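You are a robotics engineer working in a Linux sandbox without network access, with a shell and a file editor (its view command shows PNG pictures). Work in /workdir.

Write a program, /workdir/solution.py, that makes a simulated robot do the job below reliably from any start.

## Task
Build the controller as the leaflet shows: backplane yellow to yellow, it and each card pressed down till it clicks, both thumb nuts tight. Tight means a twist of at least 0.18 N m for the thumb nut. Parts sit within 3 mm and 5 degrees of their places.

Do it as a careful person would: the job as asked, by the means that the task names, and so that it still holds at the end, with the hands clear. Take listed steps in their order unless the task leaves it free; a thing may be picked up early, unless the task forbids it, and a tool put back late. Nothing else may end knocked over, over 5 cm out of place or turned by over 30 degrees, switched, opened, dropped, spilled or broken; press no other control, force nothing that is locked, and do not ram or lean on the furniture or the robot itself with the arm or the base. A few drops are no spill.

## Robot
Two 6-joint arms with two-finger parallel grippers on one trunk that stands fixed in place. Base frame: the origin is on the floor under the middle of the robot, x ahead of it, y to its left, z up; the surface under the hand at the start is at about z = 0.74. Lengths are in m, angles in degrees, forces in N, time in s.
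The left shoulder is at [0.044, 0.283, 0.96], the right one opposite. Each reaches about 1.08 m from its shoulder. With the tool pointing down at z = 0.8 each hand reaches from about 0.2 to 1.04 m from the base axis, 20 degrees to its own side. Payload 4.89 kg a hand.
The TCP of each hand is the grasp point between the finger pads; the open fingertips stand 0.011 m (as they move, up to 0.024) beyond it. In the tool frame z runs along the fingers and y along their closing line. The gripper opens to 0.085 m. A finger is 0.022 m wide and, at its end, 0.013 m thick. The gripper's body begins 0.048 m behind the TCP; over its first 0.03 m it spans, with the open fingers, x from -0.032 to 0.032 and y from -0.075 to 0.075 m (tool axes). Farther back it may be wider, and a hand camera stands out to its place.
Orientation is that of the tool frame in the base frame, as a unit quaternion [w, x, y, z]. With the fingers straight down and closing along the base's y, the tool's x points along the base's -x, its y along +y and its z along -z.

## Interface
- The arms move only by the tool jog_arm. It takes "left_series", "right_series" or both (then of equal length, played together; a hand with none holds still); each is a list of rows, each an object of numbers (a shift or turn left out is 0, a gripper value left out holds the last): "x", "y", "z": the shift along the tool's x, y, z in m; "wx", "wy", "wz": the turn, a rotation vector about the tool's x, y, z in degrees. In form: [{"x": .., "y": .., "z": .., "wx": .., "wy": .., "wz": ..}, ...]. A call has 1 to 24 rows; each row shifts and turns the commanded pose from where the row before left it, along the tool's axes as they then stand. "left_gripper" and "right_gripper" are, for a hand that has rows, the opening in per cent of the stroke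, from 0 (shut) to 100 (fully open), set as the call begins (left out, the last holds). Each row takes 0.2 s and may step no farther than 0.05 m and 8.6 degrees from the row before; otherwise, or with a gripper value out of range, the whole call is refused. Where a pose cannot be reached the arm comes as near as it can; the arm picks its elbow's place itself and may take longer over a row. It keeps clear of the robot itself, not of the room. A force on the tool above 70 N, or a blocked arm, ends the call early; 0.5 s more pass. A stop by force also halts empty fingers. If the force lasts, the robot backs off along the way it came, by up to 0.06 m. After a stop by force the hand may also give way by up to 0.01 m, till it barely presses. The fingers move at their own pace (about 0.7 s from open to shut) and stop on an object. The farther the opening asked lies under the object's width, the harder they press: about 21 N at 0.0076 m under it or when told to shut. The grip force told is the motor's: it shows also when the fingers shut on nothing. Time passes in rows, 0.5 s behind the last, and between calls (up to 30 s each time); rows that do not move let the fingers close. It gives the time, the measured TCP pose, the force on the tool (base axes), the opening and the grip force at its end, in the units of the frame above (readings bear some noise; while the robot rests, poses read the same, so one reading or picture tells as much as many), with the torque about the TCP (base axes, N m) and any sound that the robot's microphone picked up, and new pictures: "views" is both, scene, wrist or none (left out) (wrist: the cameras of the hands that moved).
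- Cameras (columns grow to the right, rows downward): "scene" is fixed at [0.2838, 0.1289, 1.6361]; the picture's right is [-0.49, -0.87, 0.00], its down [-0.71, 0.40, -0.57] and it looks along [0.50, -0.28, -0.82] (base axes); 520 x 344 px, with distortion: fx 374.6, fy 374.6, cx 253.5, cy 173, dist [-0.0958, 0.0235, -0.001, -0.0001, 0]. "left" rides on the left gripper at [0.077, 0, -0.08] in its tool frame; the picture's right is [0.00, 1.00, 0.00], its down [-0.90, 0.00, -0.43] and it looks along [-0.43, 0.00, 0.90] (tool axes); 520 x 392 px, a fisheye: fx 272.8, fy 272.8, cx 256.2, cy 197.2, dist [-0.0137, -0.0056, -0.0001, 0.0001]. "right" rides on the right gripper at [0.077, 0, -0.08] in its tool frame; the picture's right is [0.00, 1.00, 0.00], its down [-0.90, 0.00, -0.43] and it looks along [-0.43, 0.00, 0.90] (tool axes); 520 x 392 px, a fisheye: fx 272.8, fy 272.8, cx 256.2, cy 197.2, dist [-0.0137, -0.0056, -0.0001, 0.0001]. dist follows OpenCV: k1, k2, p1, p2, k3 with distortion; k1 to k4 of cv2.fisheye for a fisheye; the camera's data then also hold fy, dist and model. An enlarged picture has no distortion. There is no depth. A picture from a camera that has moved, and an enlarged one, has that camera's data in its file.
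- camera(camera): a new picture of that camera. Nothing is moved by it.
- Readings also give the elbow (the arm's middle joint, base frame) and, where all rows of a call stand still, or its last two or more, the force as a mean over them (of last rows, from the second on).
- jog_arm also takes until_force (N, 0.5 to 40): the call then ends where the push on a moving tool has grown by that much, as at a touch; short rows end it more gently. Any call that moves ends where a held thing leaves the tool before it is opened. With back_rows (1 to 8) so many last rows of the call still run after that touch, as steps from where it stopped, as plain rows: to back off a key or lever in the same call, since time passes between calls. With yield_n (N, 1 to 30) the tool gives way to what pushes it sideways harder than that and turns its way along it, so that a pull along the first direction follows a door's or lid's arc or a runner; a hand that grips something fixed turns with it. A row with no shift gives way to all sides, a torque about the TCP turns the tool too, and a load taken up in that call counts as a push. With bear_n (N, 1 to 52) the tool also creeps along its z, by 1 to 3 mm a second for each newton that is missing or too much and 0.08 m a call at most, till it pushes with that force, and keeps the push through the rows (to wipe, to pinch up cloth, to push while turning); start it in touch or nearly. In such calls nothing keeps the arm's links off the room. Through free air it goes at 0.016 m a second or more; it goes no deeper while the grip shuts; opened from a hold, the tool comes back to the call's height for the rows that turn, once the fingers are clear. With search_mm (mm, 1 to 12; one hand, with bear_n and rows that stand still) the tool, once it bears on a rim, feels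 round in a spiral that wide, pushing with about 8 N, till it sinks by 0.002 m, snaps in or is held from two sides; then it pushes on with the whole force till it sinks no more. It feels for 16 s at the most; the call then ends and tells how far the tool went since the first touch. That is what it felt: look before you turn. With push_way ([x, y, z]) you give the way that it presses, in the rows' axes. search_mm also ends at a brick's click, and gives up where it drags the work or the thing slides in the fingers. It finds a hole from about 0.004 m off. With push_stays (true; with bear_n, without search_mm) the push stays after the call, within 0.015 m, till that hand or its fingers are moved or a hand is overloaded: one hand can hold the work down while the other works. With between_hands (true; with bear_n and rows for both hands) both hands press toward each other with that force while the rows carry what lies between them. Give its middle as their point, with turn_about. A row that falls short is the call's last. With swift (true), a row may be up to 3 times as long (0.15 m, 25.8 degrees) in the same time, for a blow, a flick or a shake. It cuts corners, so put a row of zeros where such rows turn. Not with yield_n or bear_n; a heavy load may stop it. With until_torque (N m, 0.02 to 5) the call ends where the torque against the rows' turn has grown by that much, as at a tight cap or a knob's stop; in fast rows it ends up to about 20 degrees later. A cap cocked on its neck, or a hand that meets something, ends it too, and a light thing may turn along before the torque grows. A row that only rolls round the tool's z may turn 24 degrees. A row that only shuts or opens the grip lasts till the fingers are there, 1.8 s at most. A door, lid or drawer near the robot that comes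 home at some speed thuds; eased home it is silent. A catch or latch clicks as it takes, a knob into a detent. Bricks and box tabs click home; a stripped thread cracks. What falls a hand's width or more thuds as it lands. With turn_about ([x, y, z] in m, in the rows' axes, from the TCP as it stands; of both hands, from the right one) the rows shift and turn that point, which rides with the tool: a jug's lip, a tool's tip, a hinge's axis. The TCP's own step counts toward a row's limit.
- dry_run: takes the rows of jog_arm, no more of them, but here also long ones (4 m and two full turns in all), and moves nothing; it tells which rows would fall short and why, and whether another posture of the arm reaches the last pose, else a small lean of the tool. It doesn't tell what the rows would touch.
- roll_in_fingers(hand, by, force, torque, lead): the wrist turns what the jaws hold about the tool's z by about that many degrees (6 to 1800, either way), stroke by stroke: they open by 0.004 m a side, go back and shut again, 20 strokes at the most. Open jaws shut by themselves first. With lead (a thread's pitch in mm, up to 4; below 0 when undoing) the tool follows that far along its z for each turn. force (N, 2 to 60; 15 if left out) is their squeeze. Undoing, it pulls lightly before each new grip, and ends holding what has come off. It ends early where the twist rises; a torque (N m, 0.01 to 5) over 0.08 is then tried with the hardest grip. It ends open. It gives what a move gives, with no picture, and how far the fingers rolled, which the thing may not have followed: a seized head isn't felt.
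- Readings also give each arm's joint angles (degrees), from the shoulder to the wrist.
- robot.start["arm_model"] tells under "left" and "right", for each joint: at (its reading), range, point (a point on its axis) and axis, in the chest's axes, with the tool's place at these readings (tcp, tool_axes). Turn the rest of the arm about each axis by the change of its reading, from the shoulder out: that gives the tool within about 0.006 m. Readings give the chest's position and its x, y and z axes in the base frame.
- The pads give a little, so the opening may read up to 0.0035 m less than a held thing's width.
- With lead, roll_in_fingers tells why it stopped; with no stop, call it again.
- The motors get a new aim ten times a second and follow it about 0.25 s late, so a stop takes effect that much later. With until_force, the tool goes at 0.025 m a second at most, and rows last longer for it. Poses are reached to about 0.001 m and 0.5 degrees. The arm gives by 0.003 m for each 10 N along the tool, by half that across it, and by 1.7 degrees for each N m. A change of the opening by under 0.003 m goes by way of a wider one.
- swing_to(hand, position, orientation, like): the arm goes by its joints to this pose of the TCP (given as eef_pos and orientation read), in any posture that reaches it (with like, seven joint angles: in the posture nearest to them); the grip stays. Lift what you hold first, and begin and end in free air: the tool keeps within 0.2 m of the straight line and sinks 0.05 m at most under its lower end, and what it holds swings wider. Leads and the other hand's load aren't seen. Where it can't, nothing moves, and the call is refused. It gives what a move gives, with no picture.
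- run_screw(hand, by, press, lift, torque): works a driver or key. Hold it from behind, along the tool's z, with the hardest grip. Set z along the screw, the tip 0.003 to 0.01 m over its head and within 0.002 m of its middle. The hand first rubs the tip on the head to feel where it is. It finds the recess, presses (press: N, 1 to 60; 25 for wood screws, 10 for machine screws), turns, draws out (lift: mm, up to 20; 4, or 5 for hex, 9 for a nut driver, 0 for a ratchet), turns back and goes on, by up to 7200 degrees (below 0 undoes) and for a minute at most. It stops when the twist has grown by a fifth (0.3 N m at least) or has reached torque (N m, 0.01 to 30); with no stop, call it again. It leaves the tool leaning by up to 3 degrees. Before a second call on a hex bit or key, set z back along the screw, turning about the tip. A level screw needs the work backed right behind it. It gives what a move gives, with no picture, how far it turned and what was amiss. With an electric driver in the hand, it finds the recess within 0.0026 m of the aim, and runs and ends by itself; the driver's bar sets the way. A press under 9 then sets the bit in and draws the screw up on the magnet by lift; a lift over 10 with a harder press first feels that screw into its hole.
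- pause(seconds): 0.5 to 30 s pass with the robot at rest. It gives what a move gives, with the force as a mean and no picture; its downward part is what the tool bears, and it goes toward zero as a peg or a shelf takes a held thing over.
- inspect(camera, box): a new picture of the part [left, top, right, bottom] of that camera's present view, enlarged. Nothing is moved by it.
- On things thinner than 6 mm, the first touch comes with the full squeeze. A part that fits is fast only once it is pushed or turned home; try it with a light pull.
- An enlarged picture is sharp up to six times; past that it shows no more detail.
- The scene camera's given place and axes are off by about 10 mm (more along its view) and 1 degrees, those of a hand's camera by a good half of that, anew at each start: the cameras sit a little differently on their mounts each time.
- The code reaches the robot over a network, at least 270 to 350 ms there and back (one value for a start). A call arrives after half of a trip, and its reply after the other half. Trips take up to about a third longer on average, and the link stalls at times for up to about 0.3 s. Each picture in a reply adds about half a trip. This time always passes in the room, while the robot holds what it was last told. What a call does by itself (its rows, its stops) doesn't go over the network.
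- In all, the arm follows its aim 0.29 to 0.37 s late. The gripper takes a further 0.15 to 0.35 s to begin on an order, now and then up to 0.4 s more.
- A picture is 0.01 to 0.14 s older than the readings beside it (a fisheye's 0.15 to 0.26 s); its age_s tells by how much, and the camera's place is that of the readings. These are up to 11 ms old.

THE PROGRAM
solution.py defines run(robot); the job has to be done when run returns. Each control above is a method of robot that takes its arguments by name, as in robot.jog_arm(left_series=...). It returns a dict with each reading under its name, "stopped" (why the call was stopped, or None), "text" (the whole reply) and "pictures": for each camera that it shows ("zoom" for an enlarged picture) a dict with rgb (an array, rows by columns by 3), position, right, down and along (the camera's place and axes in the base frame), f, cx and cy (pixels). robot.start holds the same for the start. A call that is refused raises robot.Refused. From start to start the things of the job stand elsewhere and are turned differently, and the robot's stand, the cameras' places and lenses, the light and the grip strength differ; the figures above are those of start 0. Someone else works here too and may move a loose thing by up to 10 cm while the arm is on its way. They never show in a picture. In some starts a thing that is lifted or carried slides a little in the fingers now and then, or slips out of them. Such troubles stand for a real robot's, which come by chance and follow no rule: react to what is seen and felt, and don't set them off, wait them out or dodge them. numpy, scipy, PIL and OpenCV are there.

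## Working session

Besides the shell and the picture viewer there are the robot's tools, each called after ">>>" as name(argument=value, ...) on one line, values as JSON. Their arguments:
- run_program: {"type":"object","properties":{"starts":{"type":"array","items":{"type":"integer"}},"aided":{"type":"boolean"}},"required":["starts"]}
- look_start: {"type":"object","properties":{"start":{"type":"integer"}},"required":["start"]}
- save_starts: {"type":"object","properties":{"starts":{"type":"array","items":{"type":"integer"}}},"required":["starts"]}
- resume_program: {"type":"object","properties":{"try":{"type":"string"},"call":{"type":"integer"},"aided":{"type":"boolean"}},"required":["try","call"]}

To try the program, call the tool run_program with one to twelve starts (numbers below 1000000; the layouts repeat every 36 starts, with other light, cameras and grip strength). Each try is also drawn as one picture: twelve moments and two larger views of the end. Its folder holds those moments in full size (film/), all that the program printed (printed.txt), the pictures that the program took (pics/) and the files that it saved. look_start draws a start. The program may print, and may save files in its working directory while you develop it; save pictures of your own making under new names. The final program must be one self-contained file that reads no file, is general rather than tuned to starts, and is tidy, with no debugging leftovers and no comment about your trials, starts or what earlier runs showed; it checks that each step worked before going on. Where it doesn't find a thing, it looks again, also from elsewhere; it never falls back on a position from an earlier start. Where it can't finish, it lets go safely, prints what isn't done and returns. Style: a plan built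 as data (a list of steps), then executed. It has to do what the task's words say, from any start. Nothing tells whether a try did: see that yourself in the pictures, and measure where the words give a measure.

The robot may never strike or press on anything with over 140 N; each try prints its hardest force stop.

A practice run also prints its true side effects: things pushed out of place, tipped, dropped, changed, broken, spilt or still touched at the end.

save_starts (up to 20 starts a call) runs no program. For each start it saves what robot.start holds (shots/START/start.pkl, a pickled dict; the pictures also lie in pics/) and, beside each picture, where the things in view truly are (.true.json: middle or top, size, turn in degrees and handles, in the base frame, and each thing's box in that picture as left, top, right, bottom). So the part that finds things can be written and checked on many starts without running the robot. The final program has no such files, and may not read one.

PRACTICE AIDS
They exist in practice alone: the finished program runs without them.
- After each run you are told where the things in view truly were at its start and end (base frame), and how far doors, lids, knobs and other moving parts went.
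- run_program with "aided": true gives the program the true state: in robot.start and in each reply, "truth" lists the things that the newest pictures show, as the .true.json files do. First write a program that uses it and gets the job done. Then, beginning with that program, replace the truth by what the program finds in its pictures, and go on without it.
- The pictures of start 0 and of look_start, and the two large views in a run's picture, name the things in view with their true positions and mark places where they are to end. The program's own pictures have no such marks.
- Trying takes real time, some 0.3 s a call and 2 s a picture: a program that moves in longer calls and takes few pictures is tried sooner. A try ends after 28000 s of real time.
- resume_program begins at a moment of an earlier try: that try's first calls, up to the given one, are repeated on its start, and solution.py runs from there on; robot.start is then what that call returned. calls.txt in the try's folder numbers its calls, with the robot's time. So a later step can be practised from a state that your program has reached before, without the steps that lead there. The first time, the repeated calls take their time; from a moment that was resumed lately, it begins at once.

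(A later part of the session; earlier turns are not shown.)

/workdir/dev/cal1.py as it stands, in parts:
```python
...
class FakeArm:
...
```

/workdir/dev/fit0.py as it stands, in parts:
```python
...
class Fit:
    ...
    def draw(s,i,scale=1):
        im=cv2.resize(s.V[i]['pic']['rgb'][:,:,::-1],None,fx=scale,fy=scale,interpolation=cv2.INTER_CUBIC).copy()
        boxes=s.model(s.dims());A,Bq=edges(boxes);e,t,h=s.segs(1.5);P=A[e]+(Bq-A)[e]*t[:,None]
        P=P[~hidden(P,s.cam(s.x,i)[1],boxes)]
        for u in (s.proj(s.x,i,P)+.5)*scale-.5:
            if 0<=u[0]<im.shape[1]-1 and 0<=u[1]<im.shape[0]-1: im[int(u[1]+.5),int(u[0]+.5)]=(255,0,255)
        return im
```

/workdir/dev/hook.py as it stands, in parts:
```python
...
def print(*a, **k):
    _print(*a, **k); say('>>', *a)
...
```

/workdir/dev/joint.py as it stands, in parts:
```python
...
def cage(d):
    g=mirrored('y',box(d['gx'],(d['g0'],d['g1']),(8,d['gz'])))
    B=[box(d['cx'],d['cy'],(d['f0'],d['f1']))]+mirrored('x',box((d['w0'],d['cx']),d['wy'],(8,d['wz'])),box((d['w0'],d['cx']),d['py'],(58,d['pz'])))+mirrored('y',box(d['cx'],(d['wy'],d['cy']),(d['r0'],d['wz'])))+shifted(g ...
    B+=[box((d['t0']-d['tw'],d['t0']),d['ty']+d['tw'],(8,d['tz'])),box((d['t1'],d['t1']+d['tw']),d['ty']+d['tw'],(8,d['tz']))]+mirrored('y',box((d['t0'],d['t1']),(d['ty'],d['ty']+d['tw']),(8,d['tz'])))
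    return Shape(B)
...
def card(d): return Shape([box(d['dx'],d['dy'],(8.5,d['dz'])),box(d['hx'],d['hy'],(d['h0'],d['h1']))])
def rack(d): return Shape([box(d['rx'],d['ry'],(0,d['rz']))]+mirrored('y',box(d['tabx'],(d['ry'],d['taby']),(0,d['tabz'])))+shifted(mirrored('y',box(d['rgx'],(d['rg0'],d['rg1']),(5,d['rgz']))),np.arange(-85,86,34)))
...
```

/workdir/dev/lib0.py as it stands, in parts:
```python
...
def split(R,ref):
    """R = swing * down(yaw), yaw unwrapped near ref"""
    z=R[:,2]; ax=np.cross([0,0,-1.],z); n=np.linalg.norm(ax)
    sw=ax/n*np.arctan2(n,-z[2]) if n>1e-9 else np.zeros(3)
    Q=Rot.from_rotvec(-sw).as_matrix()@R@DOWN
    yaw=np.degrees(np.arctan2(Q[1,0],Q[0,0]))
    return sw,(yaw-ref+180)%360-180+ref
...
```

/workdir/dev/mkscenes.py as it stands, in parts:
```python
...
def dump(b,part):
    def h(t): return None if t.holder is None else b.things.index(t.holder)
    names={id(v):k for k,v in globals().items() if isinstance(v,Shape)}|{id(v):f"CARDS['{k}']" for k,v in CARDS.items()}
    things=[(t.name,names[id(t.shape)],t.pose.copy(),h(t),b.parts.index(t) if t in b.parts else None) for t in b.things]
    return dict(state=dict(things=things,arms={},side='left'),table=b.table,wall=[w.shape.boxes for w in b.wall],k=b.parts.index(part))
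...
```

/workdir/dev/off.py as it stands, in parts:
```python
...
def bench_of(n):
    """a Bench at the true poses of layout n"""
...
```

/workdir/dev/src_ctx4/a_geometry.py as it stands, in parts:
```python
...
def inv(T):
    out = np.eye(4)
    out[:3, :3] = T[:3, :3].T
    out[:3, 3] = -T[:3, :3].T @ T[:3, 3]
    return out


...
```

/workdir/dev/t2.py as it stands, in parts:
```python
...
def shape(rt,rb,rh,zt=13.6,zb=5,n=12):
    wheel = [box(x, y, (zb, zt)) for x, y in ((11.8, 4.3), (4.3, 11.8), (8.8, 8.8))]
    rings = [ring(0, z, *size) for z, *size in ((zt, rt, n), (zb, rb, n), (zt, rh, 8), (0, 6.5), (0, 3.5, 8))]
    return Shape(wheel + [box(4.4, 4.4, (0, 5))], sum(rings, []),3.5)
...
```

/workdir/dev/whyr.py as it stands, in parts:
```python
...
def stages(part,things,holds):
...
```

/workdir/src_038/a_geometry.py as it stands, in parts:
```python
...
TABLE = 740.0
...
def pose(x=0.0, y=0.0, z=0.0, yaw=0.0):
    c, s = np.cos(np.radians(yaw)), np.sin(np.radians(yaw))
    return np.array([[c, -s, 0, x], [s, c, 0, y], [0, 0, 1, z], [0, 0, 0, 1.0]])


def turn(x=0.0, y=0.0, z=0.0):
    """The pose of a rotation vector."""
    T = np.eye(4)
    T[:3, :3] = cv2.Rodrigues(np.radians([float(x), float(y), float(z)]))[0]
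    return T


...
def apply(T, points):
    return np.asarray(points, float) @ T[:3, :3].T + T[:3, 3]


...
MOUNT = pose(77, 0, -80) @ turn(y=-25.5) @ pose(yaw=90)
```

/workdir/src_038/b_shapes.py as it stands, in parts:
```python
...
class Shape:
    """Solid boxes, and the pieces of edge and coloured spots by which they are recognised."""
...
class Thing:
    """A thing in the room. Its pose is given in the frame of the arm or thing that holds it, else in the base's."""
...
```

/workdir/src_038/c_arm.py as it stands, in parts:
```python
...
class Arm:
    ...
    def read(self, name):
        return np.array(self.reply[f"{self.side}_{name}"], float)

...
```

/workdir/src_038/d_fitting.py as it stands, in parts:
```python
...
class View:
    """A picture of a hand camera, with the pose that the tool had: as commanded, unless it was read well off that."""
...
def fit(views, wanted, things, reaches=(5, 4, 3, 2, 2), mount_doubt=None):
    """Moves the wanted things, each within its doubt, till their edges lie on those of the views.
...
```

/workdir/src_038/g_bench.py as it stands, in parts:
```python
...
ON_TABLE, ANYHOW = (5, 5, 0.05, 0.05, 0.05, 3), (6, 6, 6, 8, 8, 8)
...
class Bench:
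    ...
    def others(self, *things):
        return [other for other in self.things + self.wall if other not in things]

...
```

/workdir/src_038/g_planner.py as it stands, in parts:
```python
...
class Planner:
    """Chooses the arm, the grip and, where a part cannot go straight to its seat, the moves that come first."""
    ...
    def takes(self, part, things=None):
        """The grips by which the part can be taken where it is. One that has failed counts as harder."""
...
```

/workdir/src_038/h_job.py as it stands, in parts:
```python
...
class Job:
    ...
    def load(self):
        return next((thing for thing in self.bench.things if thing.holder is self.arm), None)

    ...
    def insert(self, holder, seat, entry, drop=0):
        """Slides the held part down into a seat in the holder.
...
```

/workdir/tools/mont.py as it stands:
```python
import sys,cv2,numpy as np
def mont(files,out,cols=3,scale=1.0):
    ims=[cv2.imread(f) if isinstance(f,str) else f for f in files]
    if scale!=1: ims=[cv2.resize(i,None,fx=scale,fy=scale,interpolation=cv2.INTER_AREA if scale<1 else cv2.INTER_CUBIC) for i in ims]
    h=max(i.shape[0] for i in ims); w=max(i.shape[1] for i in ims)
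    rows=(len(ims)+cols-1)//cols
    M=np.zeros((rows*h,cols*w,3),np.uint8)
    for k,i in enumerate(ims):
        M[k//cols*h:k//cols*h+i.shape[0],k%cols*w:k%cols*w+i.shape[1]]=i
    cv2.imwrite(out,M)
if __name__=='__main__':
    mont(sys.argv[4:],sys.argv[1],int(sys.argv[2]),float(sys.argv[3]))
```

View /workdir/v/b.png

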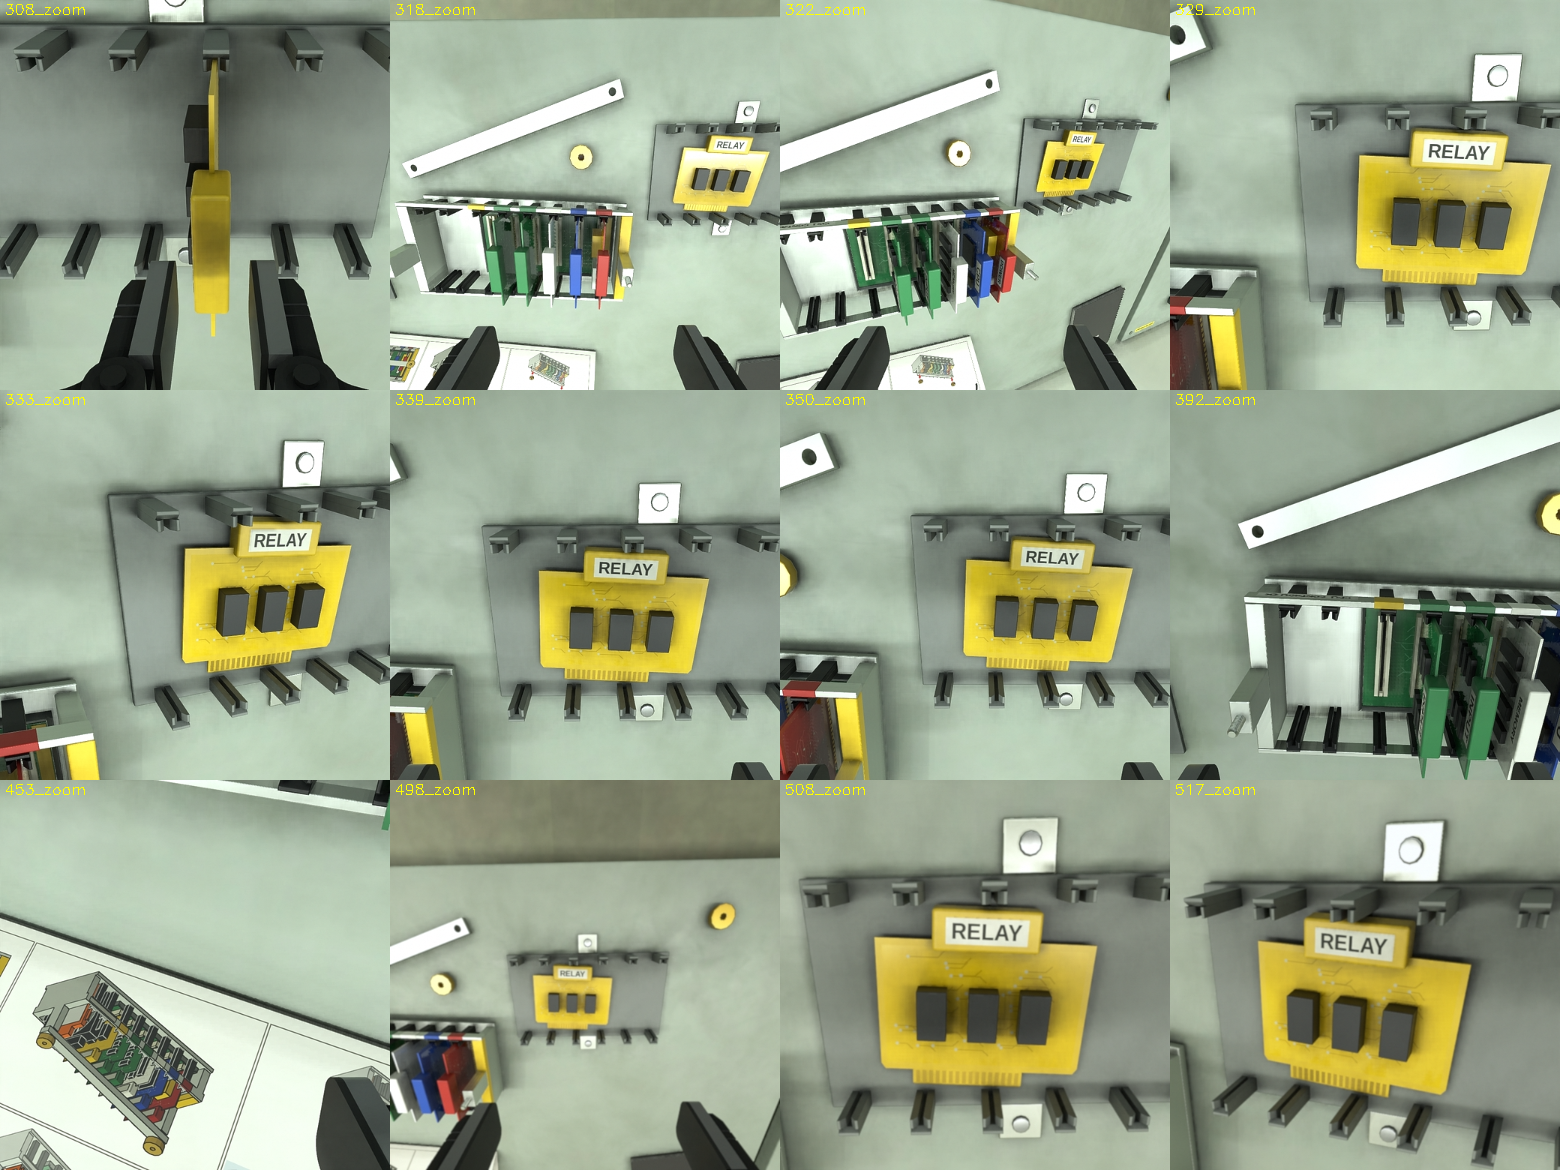

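```bash
cd /workdir; for x in $(grep -n "heard: pop" runs/03*/log.txt | cut -d: -f1,2); do f=${x%:*}; n=${x#*:}; echo "-- $f"; head -$n $f | grep "== " | tail -1 | cut -c1-60; sed -n "$((n-2)),$((n+2))p" $f | cut -c1-110; done 2>&1 | head -110; cat dev/whyr.py | head -30
```

```text
-- runs/030_start154/log.txt
[203 518s v38] == install white card right lean 10 w 12 from
[217 552s v41]   fit white card HELD [-0.   2.9  1.1  0.7  0.1  0.1] sup 0.75 col 0.31 err [ 2.1 -0.1 -0.2] ya
[220 561s v41]   down at 12.8
[221 563s v41]    ! heard: pop
[221 563s v41]   grip 16 Ft [-0.5  0.2 -0.2] M [-1.2 -1.1 -1.8] w 15.9
[226 573s v41]    ! heard: snap
-- runs/030_start154/log.txt
[266 655s v44] == install green card left lean 30 w 12 from 
[280 688s v47]   fit green card HELD [ 0.1  2.2 -0.1  1.5 -0.  -0. ] sup 0.77 col 0.53 err [-0.4  0.3  0.2] ya
[283 696s v47]   down at 13.1
[284 698s v47]    ! heard: pop
[284 698s v47]   grip 16 Ft [ 0.2  0.1 -0.1] M [2.7 0.2 0.8] w 15.9
[289 708s v47]    ! heard: snap
-- runs/030_start174/log.txt
[138 402s v28] == install blue card left lean 10 w 12 from [
[162 454s v31]   ease True Ft [ 1.9 -0.7  0.1] M [ 1.  13.  -0.1] w 11.9
[163 455s v31]   down at 12.2
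[164 457s v31]    ! heard: pop
[164 457s v31]   grip 16 Ft [-0.6 -0.7 -0.2] M [-2.4 -0.7 -1.6] w 16.0
[169 466s v31]   touch 9.0 short F [0. 0. 2.]
-- runs/032_start182/log.txt
[207 561s v35] == install green card right lean 20 w 12 from
[228 607s v38]   ease True Ft [-0.2 -0.4  0.7] M [ 1.1 -5.   2.8] w 12.0
[229 609s v38]   down at 12.4
[230 611s v38]    ! heard: pop
[230 611s v38]   grip 16 Ft [ 0.5 -0.4  0.1] M [4.1 0.2 0.6] w 15.9
[235 621s v38]    ! heard: snap
-- runs/032_start187/log.txt
[154 400s v24] == install green card left lean 20 w 12 from 
[191 482s v28]   ease True Ft [-0.7  1.6 -2.5] M [-9.3  3.3 -0.2] w 11.9
[193 485s v28]   down at 13.0
[194 487s v28]    ! heard: pop
[194 487s v28]   grip 16 Ft [1.1 0.6 0.9] M [0.2 0.2 2.2] w 15.9
[199 497s v28]    ! heard: snap
-- runs/032_start190/log.txt
[315 797s v52] == install yellow card right lean 25 w 12 fro
[331 835s v55]   fit yellow card HELD [-0.2  0.9  0.5 -0.   0.2  0.2] sup 0.78 col 0.89 err [ 0.3  0.8 -1.7] y
[335 845s v55]   down at 13.0
[336 846s v55]    ! heard: pop
[336 846s v55]   grip 16 Ft [0.2 0.4 0.2] M [-1.4 -0.1  1.8] w 15.9
[341 857s v55]    ! heard: snap
-- runs/033_start193/log.txt
[185 501s v35] == install green card left lean 15 w 12 from 
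[208 557s v38]   ease True Ft [ 0.2  0.1 -0. ] M [-5.7  3.9 -1.6] w 12.1
[208 557s v38]   down at 9.2
[209 559s v38]    ! heard: pop
[209 559s v38]   grip 16 Ft [-0.5  0.7 -0.4] M [ 0.7 -1.9  0.8] w 16.1
[214 569s v38]    ! heard: snap
-- runs/033_start194/log.txt
[102 282s v23] == install blue card right lean 10 w 12 from 
[124 328s v26]   ease True Ft [0.3 0.6 0.3] M [-1.8 -2.4 -1.7] w 11.9
[125 330s v26]   down at 12.9
[126 331s v26]    ! heard: pop
[126 331s v26]   grip 16 Ft [-0.2 -0.  -0.4] M [0.  1.9 3. ] w 16.0
[131 341s v26]   touch 7.8 short F [ 0.7 -0.4  0.7]
-- runs/033_start197/log.txt
[178 496s v40] == install white card right lean 0 w 12 from 
[201 554s v43]   ease True Ft [ 0.2 -0.1 -0.4] M [-3.1 -0.5  1. ] w 12.2
[201 554s v43]   down at 7.9
[202 556s v43]    ! heard: pop
[202 556s v43]   grip 16 Ft [0.6 0.4 0.7] M [-0.2 -1.   4. ] w 16.1
[203 558s v43] == lay thumb nut right lean 1 w 27 from [750. -20. 755.] yaw 178 tilt 89 to [ 805. -483.  743.]
-- runs/033_start198/log.txt
[131 342s v26] == install blue card left lean 15 w 12 from [
[148 384s v30]   fit blue card HELD [-0.   0.3  0.2 -0.1  0.  -0.1] sup 0.77 col 0.91 err [ 1.2  1.1 -1. ] yaw
[151 394s v30]   down at 12.9
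[152 396s v30]    ! heard: pop
[152 396s v30]   grip 16 Ft [ 0.8 -0.5 -0.4] M [-0.1 -1.  -0. ] w 15.7
[157 405s v30]    ! heard: snap
-- runs/033_start198/log.txt
[131 342s v26] == install blue card left lean 15 w 12 from [
[175 437s v30]   ease False Ft [ 2.8  2.3 -9.2] M [-1.1 -2.9 -0.4] w 0.0
[175 437s v30]   down at 2.0
[176 439s v30]    ! heard: pop
[176 439s v30]   pressed blue card latched 1
[180 447s v30]    ! heard: snap
-- runs/034_start211/log.txt
[62 171s v11] == install backplane right lean 0 w 38 from [ 
[125 301s v16]   ease True Ft [-0.6 -3.5  0.3] M [11.5 33.6  9.7] w 38.4
[126 302s v16]   touch 6.4 short F [-0.2 -0.3 -7.5]
[127 304s v16]    ! heard: pop
[132 313s v16]   ease True Ft [-0.4 -0.1 -2.4] M [ 6.1  1.8 -0.1] w 38.4
[133 314s v16]    ! heard: snap
-- runs/034_start211/log.txt
[62 171s v11] == install backplane right lean 0 w 38 from [ 
[168 372s v16]   touch 5.3 short F [ 0.4 -0.9 -8. ]
[174 383s v16]   ease True Ft [ 2.4 -2.3 -2.1] M [33.9 17.8  7.2] w 38.4
[175 384s v16]    ! heard: pop
[175 384s v16]   touch 9.4 short F [ 0.1  0.2 -0.1]
[181 395s v16]   ease True Ft [ 1.8  0.1 -3.4] M [-1.  4. -8.] w 38.4
-- runs/035_start223/log.txt
[496 1515s v98] == lay thumb nut right lean 3 w 27 from [ 88
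[496 1515s v98] >> Trouble: the right arm was held up (stopped in row 5 (right hand): the held thing left the 
[496 1515s v98] == lay thumb nut right lean 3 w 27 from [ 887. -107.  883.] yaw -36 tilt 3 to [768. -30. 740.]
[497 1519s v98]    ! heard: pop, pop, pop, pop, pop, pop, pop stopped in row 9 (right hand): the force on the 
[497 1519s v98] >> Trouble: the part slipped out of the fingers.
[498 1521s v98]   grip 40 Ft [ 0.2  4.7 -0.3] M [-3.   0.9 -2. ] w 41.8
-- runs/036_start236/log.txt
[438 1066s v74] == install retaining bar right lean 15 w 18 
[444 1079s v76]   fit retaining bar  [ 0.3  1.8  0.  -0.  -0.   0.1] sup 0.91 col 0.96 err [-2.1  1.3 -0.1] ya
[447 1087s v76]   grip 0 Ft [-0.  -0.1 -0.2] M [-0.7 -4.4  0.2] w 18.3
[450 1094s v76]    ! heard: pop
[452 1096s v77]   fit cage  [-1.6 -6.3 -0.   0.   0.   3.3] sup 0.88 col 0.00 err [-0.2 -0.3  0.2] yaw -0.1 ti
[452 1096s v77]   fit retaining bar HELD [ 2.7  0.6 -1.   0.   4.3  0.2] sup 0.80 col 0.00 err [-1.3  2.2  6. 
exec(open('/workdir/dev/resc.py').read().rsplit("if __name__",1)[0])
def stages(part,things,holds):
    for k,hold in enumerate(holds):
        for side in SIDES if hold.grips else ():
            T=part.place@np.array([g.grasp for g in hold.grips if g.side==side]);ok=strain(side,T,0)<np.inf;c=[ok.sum()]
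            f,h=finger_boxes(hold.width,hold.opening),hand_boxes(hold.opening);solid=things+[BENCH_TOP]
            ok&=(strain(side,backed(T,HOVER),0)<np.inf)&(strain(side,raised(T,hold.rise),0)<np.inf);c+=[ok.sum()]
            ok&=clearance(f,T,[BENCH_TOP])>.4;c+=[ok.sum()]
            if not ok.any(): continue
            cf,ch,cw=clearance(f,T,things),clearance(h,T,solid),clearance(JOINT[None],placed(wrist_points(side,T)),solid).min(1)
            m=np.minimum(cf-1,np.minimum(ch-3,cw-8));i=np.where(ok,m,-99).argmax()
            who=lambda b:min(solid,key=lambda t:clearance(b,T[i],[t])).name
            if m[i]>-7: print('   hold',k,side,'w',round(hold.width),[int(x) for x in c],f'best finger {cf[i]:.1f} ({who(f)}) hand {ch[i]:.1f} ({who(h)}) wrist {cw[i]:.1f} lean {180-tilt_of(T[i]):.0f}')
def plan_view(b,part,tag):
    im=np.full((400,400,3),255,'uint8');c=apply(part.place,part.shape.middle)
    for t in b.things+b.wall:
        for bx in t.shape.boxes:
            P=apply(t.place,corners(bx));u=np.c_[200-(P[:,1]-c[1])*1.1,200-(P[:,0]-c[0])*1.1].astype(np.int32);z=min(1,(P[:,2].max()-740)/110)
            cv2.polylines(im,[cv2.convexHull(u)],True,(0,0,255) if t is part else (int(255*z),int(180*(1-z)),0),1)
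    cv2.putText(im,tag+' '+str(c.round()),(4,14),0,.5,(0,0,0));return im
ims=[]
for a in sys.argv[1].split(','):
    b,part=load_scene(a);p=Planner(b)
    print(a,part.name,'takes',len(p.takes(part)),'handle at',apply(part.place,(0,0,80)).round(),'foot',part.place[:3,3].round())
    stages(part,b.others(part),part.step.holds+part.step.spare_holds);ims.append(plan_view(b,part,a))
mont(ims,'/workdir/v/a.png',3)
```

```bash
cd /workdir; python3 - <<'E'
import cv2,sys
sys.path.insert(0,'/workdir/tools')
from mont import mont
def m(run,ns,out,cols=4,sc=0.75):
    ims=[]
    for n in ns:
        im=cv2.imread(f'/workdir/runs/{run}/pics/{n}.png');im=cv2.resize(im,None,fx=sc,fy=sc);cv2.putText(im,n,(4,14),0,.5,(0,255,255));ims.append(im)
    mont(ims,f'/workdir/v/{out}.png',cols)
m('038_start249',[f'{n:03}_zoom' for n in (483,514,521,542,557,599)],'a',3,1)
E
```

```text
(no output)
```

View /workdir/v/a.png

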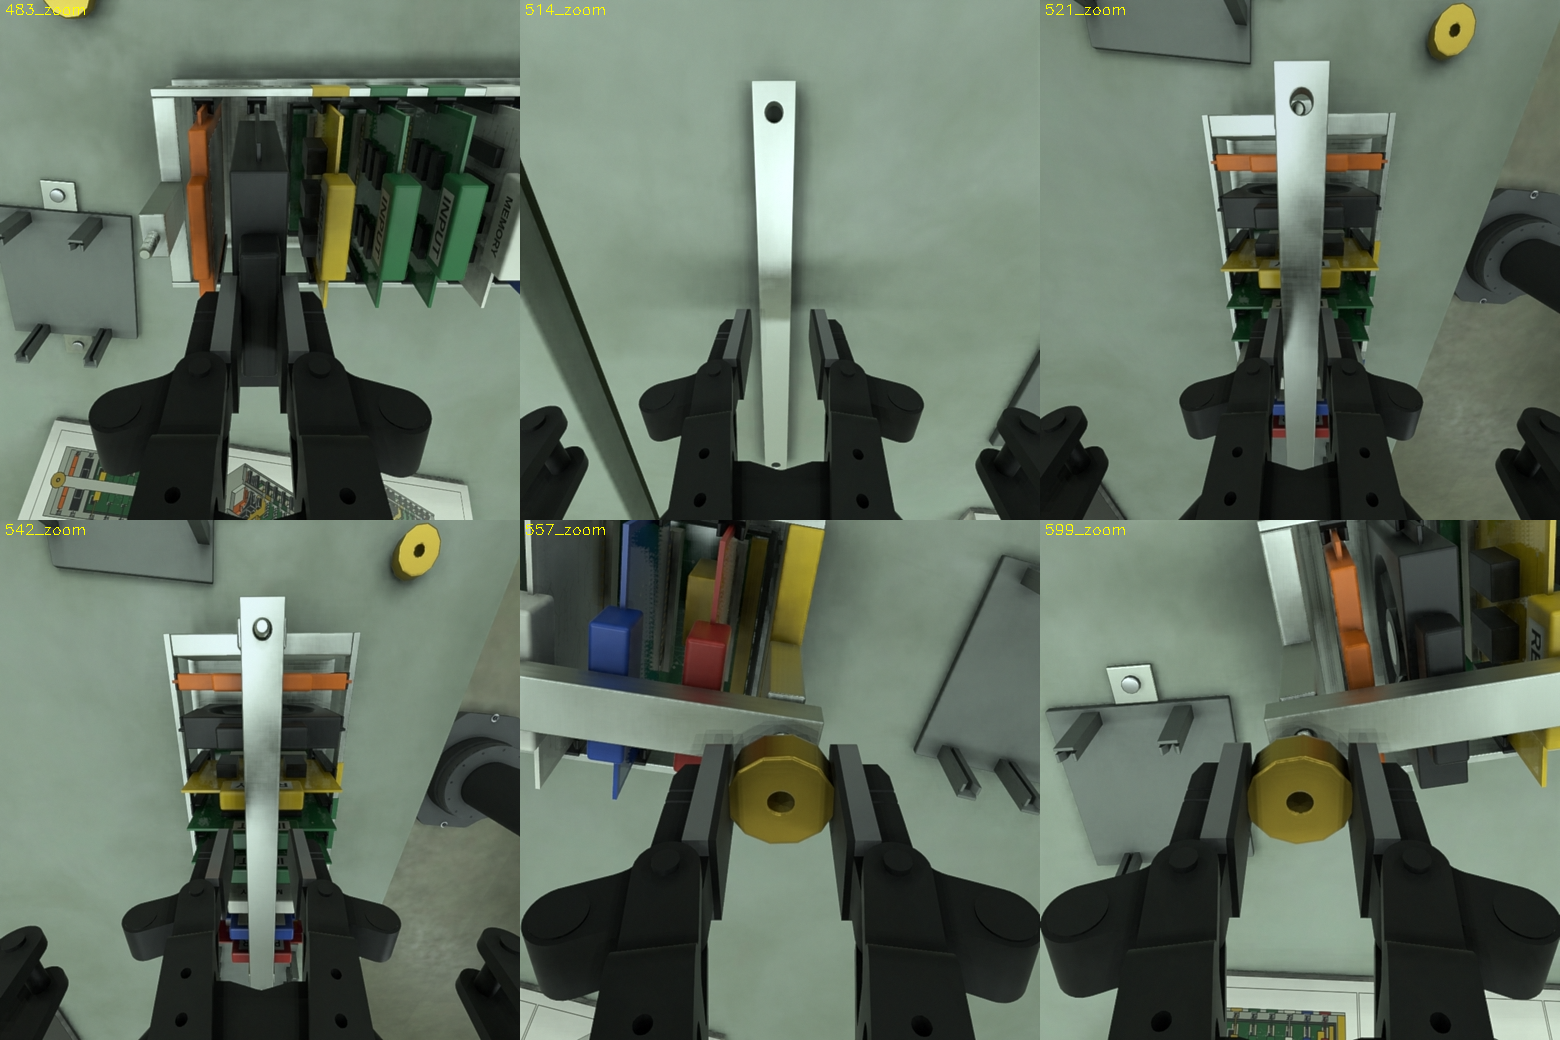

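```bash
cd /workdir; cat dev/resc.py | head -50; cat src/e_planning.py | sed -n 1,140p
```

```text
"""resc.py i n [names]: plays the planner on the fallen-part scenes"""
exec(open('/workdir/dev/plan_all.py').read().split("if __name__")[0])
S=pickle.load(open('/workdir/dev/scenes.pkl','rb'))
def canon(T): return T@pose(yaw=-np.degrees(np.arctan2(*T[2,:2])))
def load_scene(a):
    d=S[a];st=dict(d['state']);st['arms']={s:(PARK[s],MOUNT,None,85) for s in SIDES};b,arms,_=restore(st)
    b.table=d['table'];b.wall=[Thing('wall',Shape(list(w),spacing=400),pose(z=TABLE)) for w in d['wall']]
    part=b.parts[d['k']]
    if part.shape is NUT: part.pose=canon(part.pose)
    return b,part
def settle(part,goal,rng):
    T=nudged(goal,np.r_[rng.normal(0,2,2),0,0,0,rng.normal(0,2)])
    if part.step.drop:   # rests on two of its boxes
        T=T@turn(y=90)@turn(y=-90) ;best=None
        if abs(tilt_of(T)-90)>25: 
            up=T[:3,0]*np.sign(T[2,0] or 1);T=nudged(T@pose(*part.shape.middle),np.r_[0,0,0,rotation_between(up,(0,0,1))])@pose(*-part.shape.middle)
        T=min((grounded(part.shape,turned(part.shape,T,y=a)) for a in np.arange(-25,25,.5)),key=lambda T:apply(T,(0,0,50))[2])
    else:
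        up=max((s*T[:3,k] for k in range(3) for s in (1,-1)),key=lambda v:v[2])
        if part.shape is NUT: T=canon(T);up=T[:3,2] if tilt_of(T)<72 else -T[:3,2] if tilt_of(T)>108 else T[:3,1]
        T=nudged(T,np.r_[0,0,0,rotation_between(up,(0,0,1))])
    return grounded(part.shape,canon(T) if part.shape is NUT else T)
def play(a,steps=5):
    b,part=load_scene(a);p=Planner(b);out=[];t0=time.time();rng=np.random.default_rng(1);tilt=tilt_of(part.pose);n=len(p.takes(part))
    for k in range(steps):
        if part not in b.astray(): out.append('OK');break
        m=p.rescue()
        if not m: out.append('NONE');break
        t=m.thing
        out.append(f"{m.manner}{'' if t is part else '-'+t.name.split()[0]} {desc(m)}>{180-tilt_of(m.goal@m.grip.grasp):.0f} w{m.grip.hold.width:.0f} e{m.grip.effort:.0f}")
        t.holder=None;t.pose=m.goal.copy() if m.manner in('park','install') else settle(t,m.goal,rng)
        if t.step: b.straighten(t)
    else: out.append('LOOP' if part in b.astray() else 'OK')
    print(a,part.name.split()[0],f't{tilt:.0f} n{n} {time.time()-t0:.0f}s',' | '.join(out),flush=True)
if __name__=='__main__':
    names=sys.argv[3].split(',') if len(sys.argv)>3 else list(S)
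    for a in names[int(sys.argv[1])::int(sys.argv[2])]: play(a)


# ---------------------------------------------------------------- room to move

HOVER, FAR = 25.0, 30.0
BENCH_TOP = Thing("table", Shape([box(2000, 2000, (-50, 0))], spacing=4000), pose(z=TABLE))
JOINT = box(56, 56, 56)


def apart(boxes, others, frames):
    """For each frame, how far each of the other boxes lies from each of the boxes, along the boxes' axes."""
    middles = (frames[:, :3, :3] @ others.mean(1).T + frames[:, :3, 3:])[:, :, None]
    spans = (np.abs(frames[:, :3, :3]) @ np.ptp(others, axis=1).T / 2)[:, :, None]
    return (np.abs(middles - boxes.mean(1).T[..., None]) - spans - np.ptp(boxes, axis=1).T[..., None] / 2).max(1)


def gap(boxes, others, frames):
    """The least distance between two sets of boxes, of which the second lies in each of the frames."""
    return np.maximum(apart(boxes, others, frames), apart(others, boxes, inv(frames)).transpose(0, 2, 1)).min((1, 2))


def clearance(boxes, frames, things):
    """How far the things are from the boxes in each of the frames; FAR at the most."""
    back, hull = inv(frames.reshape(-1, 4, 4)), np.array([[boxes[:, 0].min(0), boxes[:, 1].max(0)]])
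    least = np.full(len(back), FAR)
    for thing in things:
        places = back @ thing.place
        near = np.flatnonzero(gap(hull, thing.shape.bounds[None], places) < least)
        for some in np.array_split(near, len(near) // 500 + 1) if len(near) else ():
            least[some] = np.minimum(least[some], gap(boxes, thing.shape.boxes, places[some]))
    return least.reshape(frames.shape[:-2])


def finger_boxes(width, opening):
    """The room that the fingers take as they shut from an opening to a width."""
    inner, outer, tip = width / 2, opening / 2, fingertip(width)
    return np.array(mirrored("y", box(7, (inner, outer + 7), (tip - 4, tip)),
                             box(11, (inner, outer + 13), (tip - 38, tip - 4))))


def hand_boxes(opening):
    inner, tip = opening / 2, fingertip(opening)
    return np.array([box(20, inner + 20, (-50, tip - 34)), box(15, inner + 38, (-50, tip - 42)),
                     box(20, 64 + opening / 7, (-120, -42)), box(38, 45, (-240, -48)),
                     box((-56, 102), 25, (-125, -72))])


def wrist_points(side, T):
    """The middles of cubes whose bottoms lie as low as the wrist's joints and the thinner links behind them."""
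    wrist, knuckle, end, elbow = posture(side, T).joints
    links = np.stack([(knuckle + end) / 2, end, 0.8 * end + 0.2 * elbow]) + (0, 0, 12)
    return np.stack([wrist, knuckle, *links], -2)


def strain(side, T, caution):
    """How near the arm is to its limits; infinite past them."""
    arm, lean = posture(side, T), 180 - tilt_of(T)
    roll = np.abs(arm.roll)
    effort = 0.25 * np.maximum(0, 45 - arm.spare) + 0.2 * np.maximum(0, roll - 140) + 0.01 * roll + 0.5 * lean
    return np.where((arm.spare > 6 + caution) & (roll < 172.5 - caution / 4) & (lean < 62), effort, np.inf)


def hardship(side, T, hold, opening, things, caution, margin):
    """How hard it is to come to each of the tool poses and to leave it, with that margin to the things."""
    effort = strain(side, T, caution)

    def add(cost):
        left = effort < np.inf
        effort[left] += cost(T[left], margin[left])

    def cramp(room, least):
        return np.where(room > least, 2 * np.maximum(0, 7 - room), np.inf)

    fingers, hand, solid = finger_boxes(hold.width, opening), hand_boxes(opening), things + [BENCH_TOP]
    add(lambda T, _: np.maximum(strain(side, backed(T, HOVER), caution), strain(side, raised(T, hold.rise), caution))
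        - strain(side, T, caution))
    add(lambda T, _: np.where(clearance(fingers, T, [BENCH_TOP]) > 0.4, 0, np.inf))
    add(lambda T, more: cramp(clearance(hand, T, solid), 3 + more))
    add(lambda T, more: cramp(clearance(fingers, T, things), 1 + more))
    add(lambda T, _: cramp(clearance(JOINT[None], placed(wrist_points(side, T)), solid).min(1), 8))
    add(lambda T, _: cramp(clearance(np.r_[fingers, hand], backed(T, HOVER), things), 1))
    return effort


def cells(points):
    """The indices of these points in the maps of the bench."""
    index = np.rint((points[..., :2] - BENCH[0, 0]) / CELL).astype(int)
    return tuple(np.moveaxis(np.clip(index, 0, np.array(BENCH.shape[:2]) - 1), -1, 0))


def heights(things, margin=0):
    """A map of the things' tops, widened by the margin. It is 0 where there are none."""
    tops = np.zeros(BENCH.shape[:2], np.float32)
    solids = [apply(thing.place, corners(b)) for thing in things for b in thing.shape.boxes]
    for points in sorted(solids, key=lambda points: points[:, 2].max()):
        cv2.fillConvexPoly(tops, cv2.convexHull(np.c_[cells(points)[::-1]].astype(np.int32)), points[:, 2].max())
    return cv2.dilate(tops, disc(2 * margin / CELL))


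def inland(mask):
    """How far each cell lies within a mask of the bench."""
    return cv2.distanceTransform(mask.astype(np.uint8), cv2.DIST_L2, 3) * CELL


def skimming(side, way, points, relief, wall, slope):
    """The way lifted till these points of the tool pass over the relief, and drawn into reach and off the wall."""
    lowest, rows = way[:, 2, 3].copy(), np.arange(len(way))
    for _ in range(60):
        joints = (wrist_points(side, way)[:, :, None] + corners(JOINT) * [0.7, 0.7, 1]).reshape(len(way), -1, 3)
        body = np.concatenate([points @ way[:, :3, :3].transpose(0, 2, 1) + way[:, None, :3, 3], joints], 1)
        least = np.maximum(lowest, way[:, 2, 3] + (relief[cells(body)] - body[..., 2]).max(1))
        lift = (least - slope * np.maximum(0, np.abs(rows[:, None] - rows) - 0.5)).max(1) - way[:, 2, 3]
        way[:, 2, 3] += lift
        beyond = np.maximum(0, 6 - posture(side, way).spare)
        stuck = (beyond > 0) | (wall[cells(body)] > body[..., 2] + lift[:, None]).any(1)
        if not stuck.any():
            break
        back = SHOULDER[side][:2] - way[stuck, :2, 3]
        way[stuck, :2, 3] += back * ((4 + beyond[stuck] / 2) / lengths(back))[:, None]
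    return [*way, raised(way[-1], least[-1] - way[-1, 2, 3])]
```

```bash
cd /workdir; cat > dev/t_255.py <<'E'
exec(open('/workdir/dev/whyr.py').read().split("ims=[]")[0])
d=pickle.load(open('/workdir/dev/map3.pkl','rb'))
def scene():
    b=bench_of(3)
    b.table=d['table'] if isinstance(d,dict) else d[0]
    w=d['wall'] if isinstance(d,dict) else d[1]
    b.wall=[x if isinstance(x,Thing) else Thing('wall',Shape(list(x),spacing=400),pose(z=TABLE)) for x in w]
    b.cage.pose=pose(874,-214,740,-93)
    for p in b.parts[:6]: p.pose=pose(p.step.x,0,p.step.z);p.holder=b.cage
    b.parts[10].pose=pose(768,-139,740);b.parts[11].pose=pose(697,205,740)
    return b
def view(n):
    j=json.load(open(f'/workdir/runs/038_start255/pics/{n}_zoom.json'));j=j.get('camera',j)
    return j
if __name__=='__main__':
    print(view(508))
E
python3 dev/t_255.py 2>&1 | tail -5; grep -n "map" dev/plan_all.py | head
```

```text
{'position': [0.7353, 0.0251, 0.9808], 'right': [0.009, 1.0, 0.0017], 'down': [0.9023, -0.0089, 0.431], 'along': [0.431, -0.0024, -0.9024], 'f': 648.2, 'cx': 249.6, 'cy': 433.4, 'age_s': 0.21}
4:    b=bench_of(n);f=f'/workdir/dev/map{n}.pkl'
22:            if im is None: im=mapim(b,n,was)
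32:    print(n,' '.join(out),f'{time.time()-t0:.0f}s',flush=True);cv2.imwrite(f'/tmp/p{n:02}.png',mapim(b,n,was) if im is None else im)
```

```bash
cd /workdir; sed -n 1,12p dev/plan_all.py; cat > dev/t_255.py <<'E'
exec(open('/workdir/dev/whyr.py').read().split("ims=[]")[0])
def scene():
    b=start_bench(3)
    b.cage.pose=pose(874,-214,740,-93)
    for p in b.parts[:6]: p.pose=pose(p.step.x,0,p.step.z);p.holder=b.cage
    b.parts[10].pose=pose(768,-139,740);b.parts[11].pose=pose(697,205,740)
    return b
def start_bench(n):
    b=bench_of(n);d=pickle.load(open(f'/workdir/dev/map{n}.pkl','rb'))
    b.table=d[0];b.wall=[Thing('wall',Shape([x for x in w if x[0,0]<1167],spacing=400),pose(z=TABLE)) for w in d[1]]
    return b
def view(n):
    j=json.load(open(f'/workdir/runs/038_start255/pics/{n}_zoom.json'));j['rgb']=cv2.imread(f'/workdir/runs/038_start255/pics/{n}_zoom.png')[:,:,::-1]
    a=FakeArm('left');read=pose(*np.multiply(j["position"],1000));read[:3,:3]=np.transpose([j["right"],j["down"],j["along"]]);a.T=read@inv(MOUNT)
    a.table_colour=np.array([150,165,150.],np.float32);v=View(a,j);v.raw=j['rgb'];return v
b=scene();card=b.parts[6];card.holder=None
V=[view(n) for n in (508,510,512,514,517)]
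fit(V,{b.rack:(5,5,5,1,1,1)},[b.rack],(20,14,10,7,5,4,3,2,2));true=pose(790,49,740,-90)
print(b.rack.pose)
card.pose=pose(790,29,750)@pose(yaw=-3)@turn(y=-86)@pose(z=-43.3)
card.pose=b.rack.pose@inv(true)@card.pose
fit(V,{card:ANYHOW},[b.rack,card],(20,14,10,7,5,4,3,2,2))
mont([draw(v,[b.rack,card],[b.rack,card]) for v in V[:2]],'/workdir/v/a.png',2)
card.pose=true@inv(b.rack.pose)@card.pose;b.rack.pose=true
print(card.pose,apply(card.pose,card.shape.middle));pickle.dump(card.pose,open('/tmp/c255.pkl','wb'))
p=Planner(b);print('takes',len(p.takes(card)));stages(card,b.others(card),card.step.holds+card.step.spare_holds)
E
OMP_NUM_THREADS=1 python3 dev/t_255.py 2>&1 | tail -25
```

```text
exec(open('/workdir/dev/off.py').read())
import os
def prepared(n):
    b=bench_of(n);f=f'/workdir/dev/map{n}.pkl'
    if os.path.exists(f):
        m=pickle.load(open(f,'rb'));b.table=m['table'];b.wall=[Thing('wall',Shape([x for x in w if x[0,0]<1167],spacing=400),pose(z=TABLE)) for w in m['wall']]
    else:
        x,y=b.rack.pose[:2,3];b.table=(BENCH[...,0]>x-150)&(BENCH[...,1]<y+280)&(BENCH[...,1]>y-900)
        b.wall=[Thing('wall',Shape([box((x+290+k,x+600),(-400,150),(0,t)) for k,t in ((-4,50),(25,130),(70,270))],spacing=400),pose(z=TABLE))];b.table&=heights(b.wall)==0
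    return b
def desc(m):
    T=m.thing.place@m.grip.grasp;lean=round(180-tilt_of(T))
Traceback (most recent call last):
  File "/workdir/dev/t_255.py", line 16, in <module>
    b=scene();card=b.parts[6];card.holder=None
  File "/workdir/dev/t_255.py", line 3, in scene
    b=start_bench(3)
  File "/workdir/dev/t_255.py", line 10, in start_bench
    b.table=d[0];b.wall=[Thing('wall',Shape([x for x in w if x[0,0]<1167],spacing=400),pose(z=TABLE)) for w in d[1]]
            ~^^^
KeyError: 0
```

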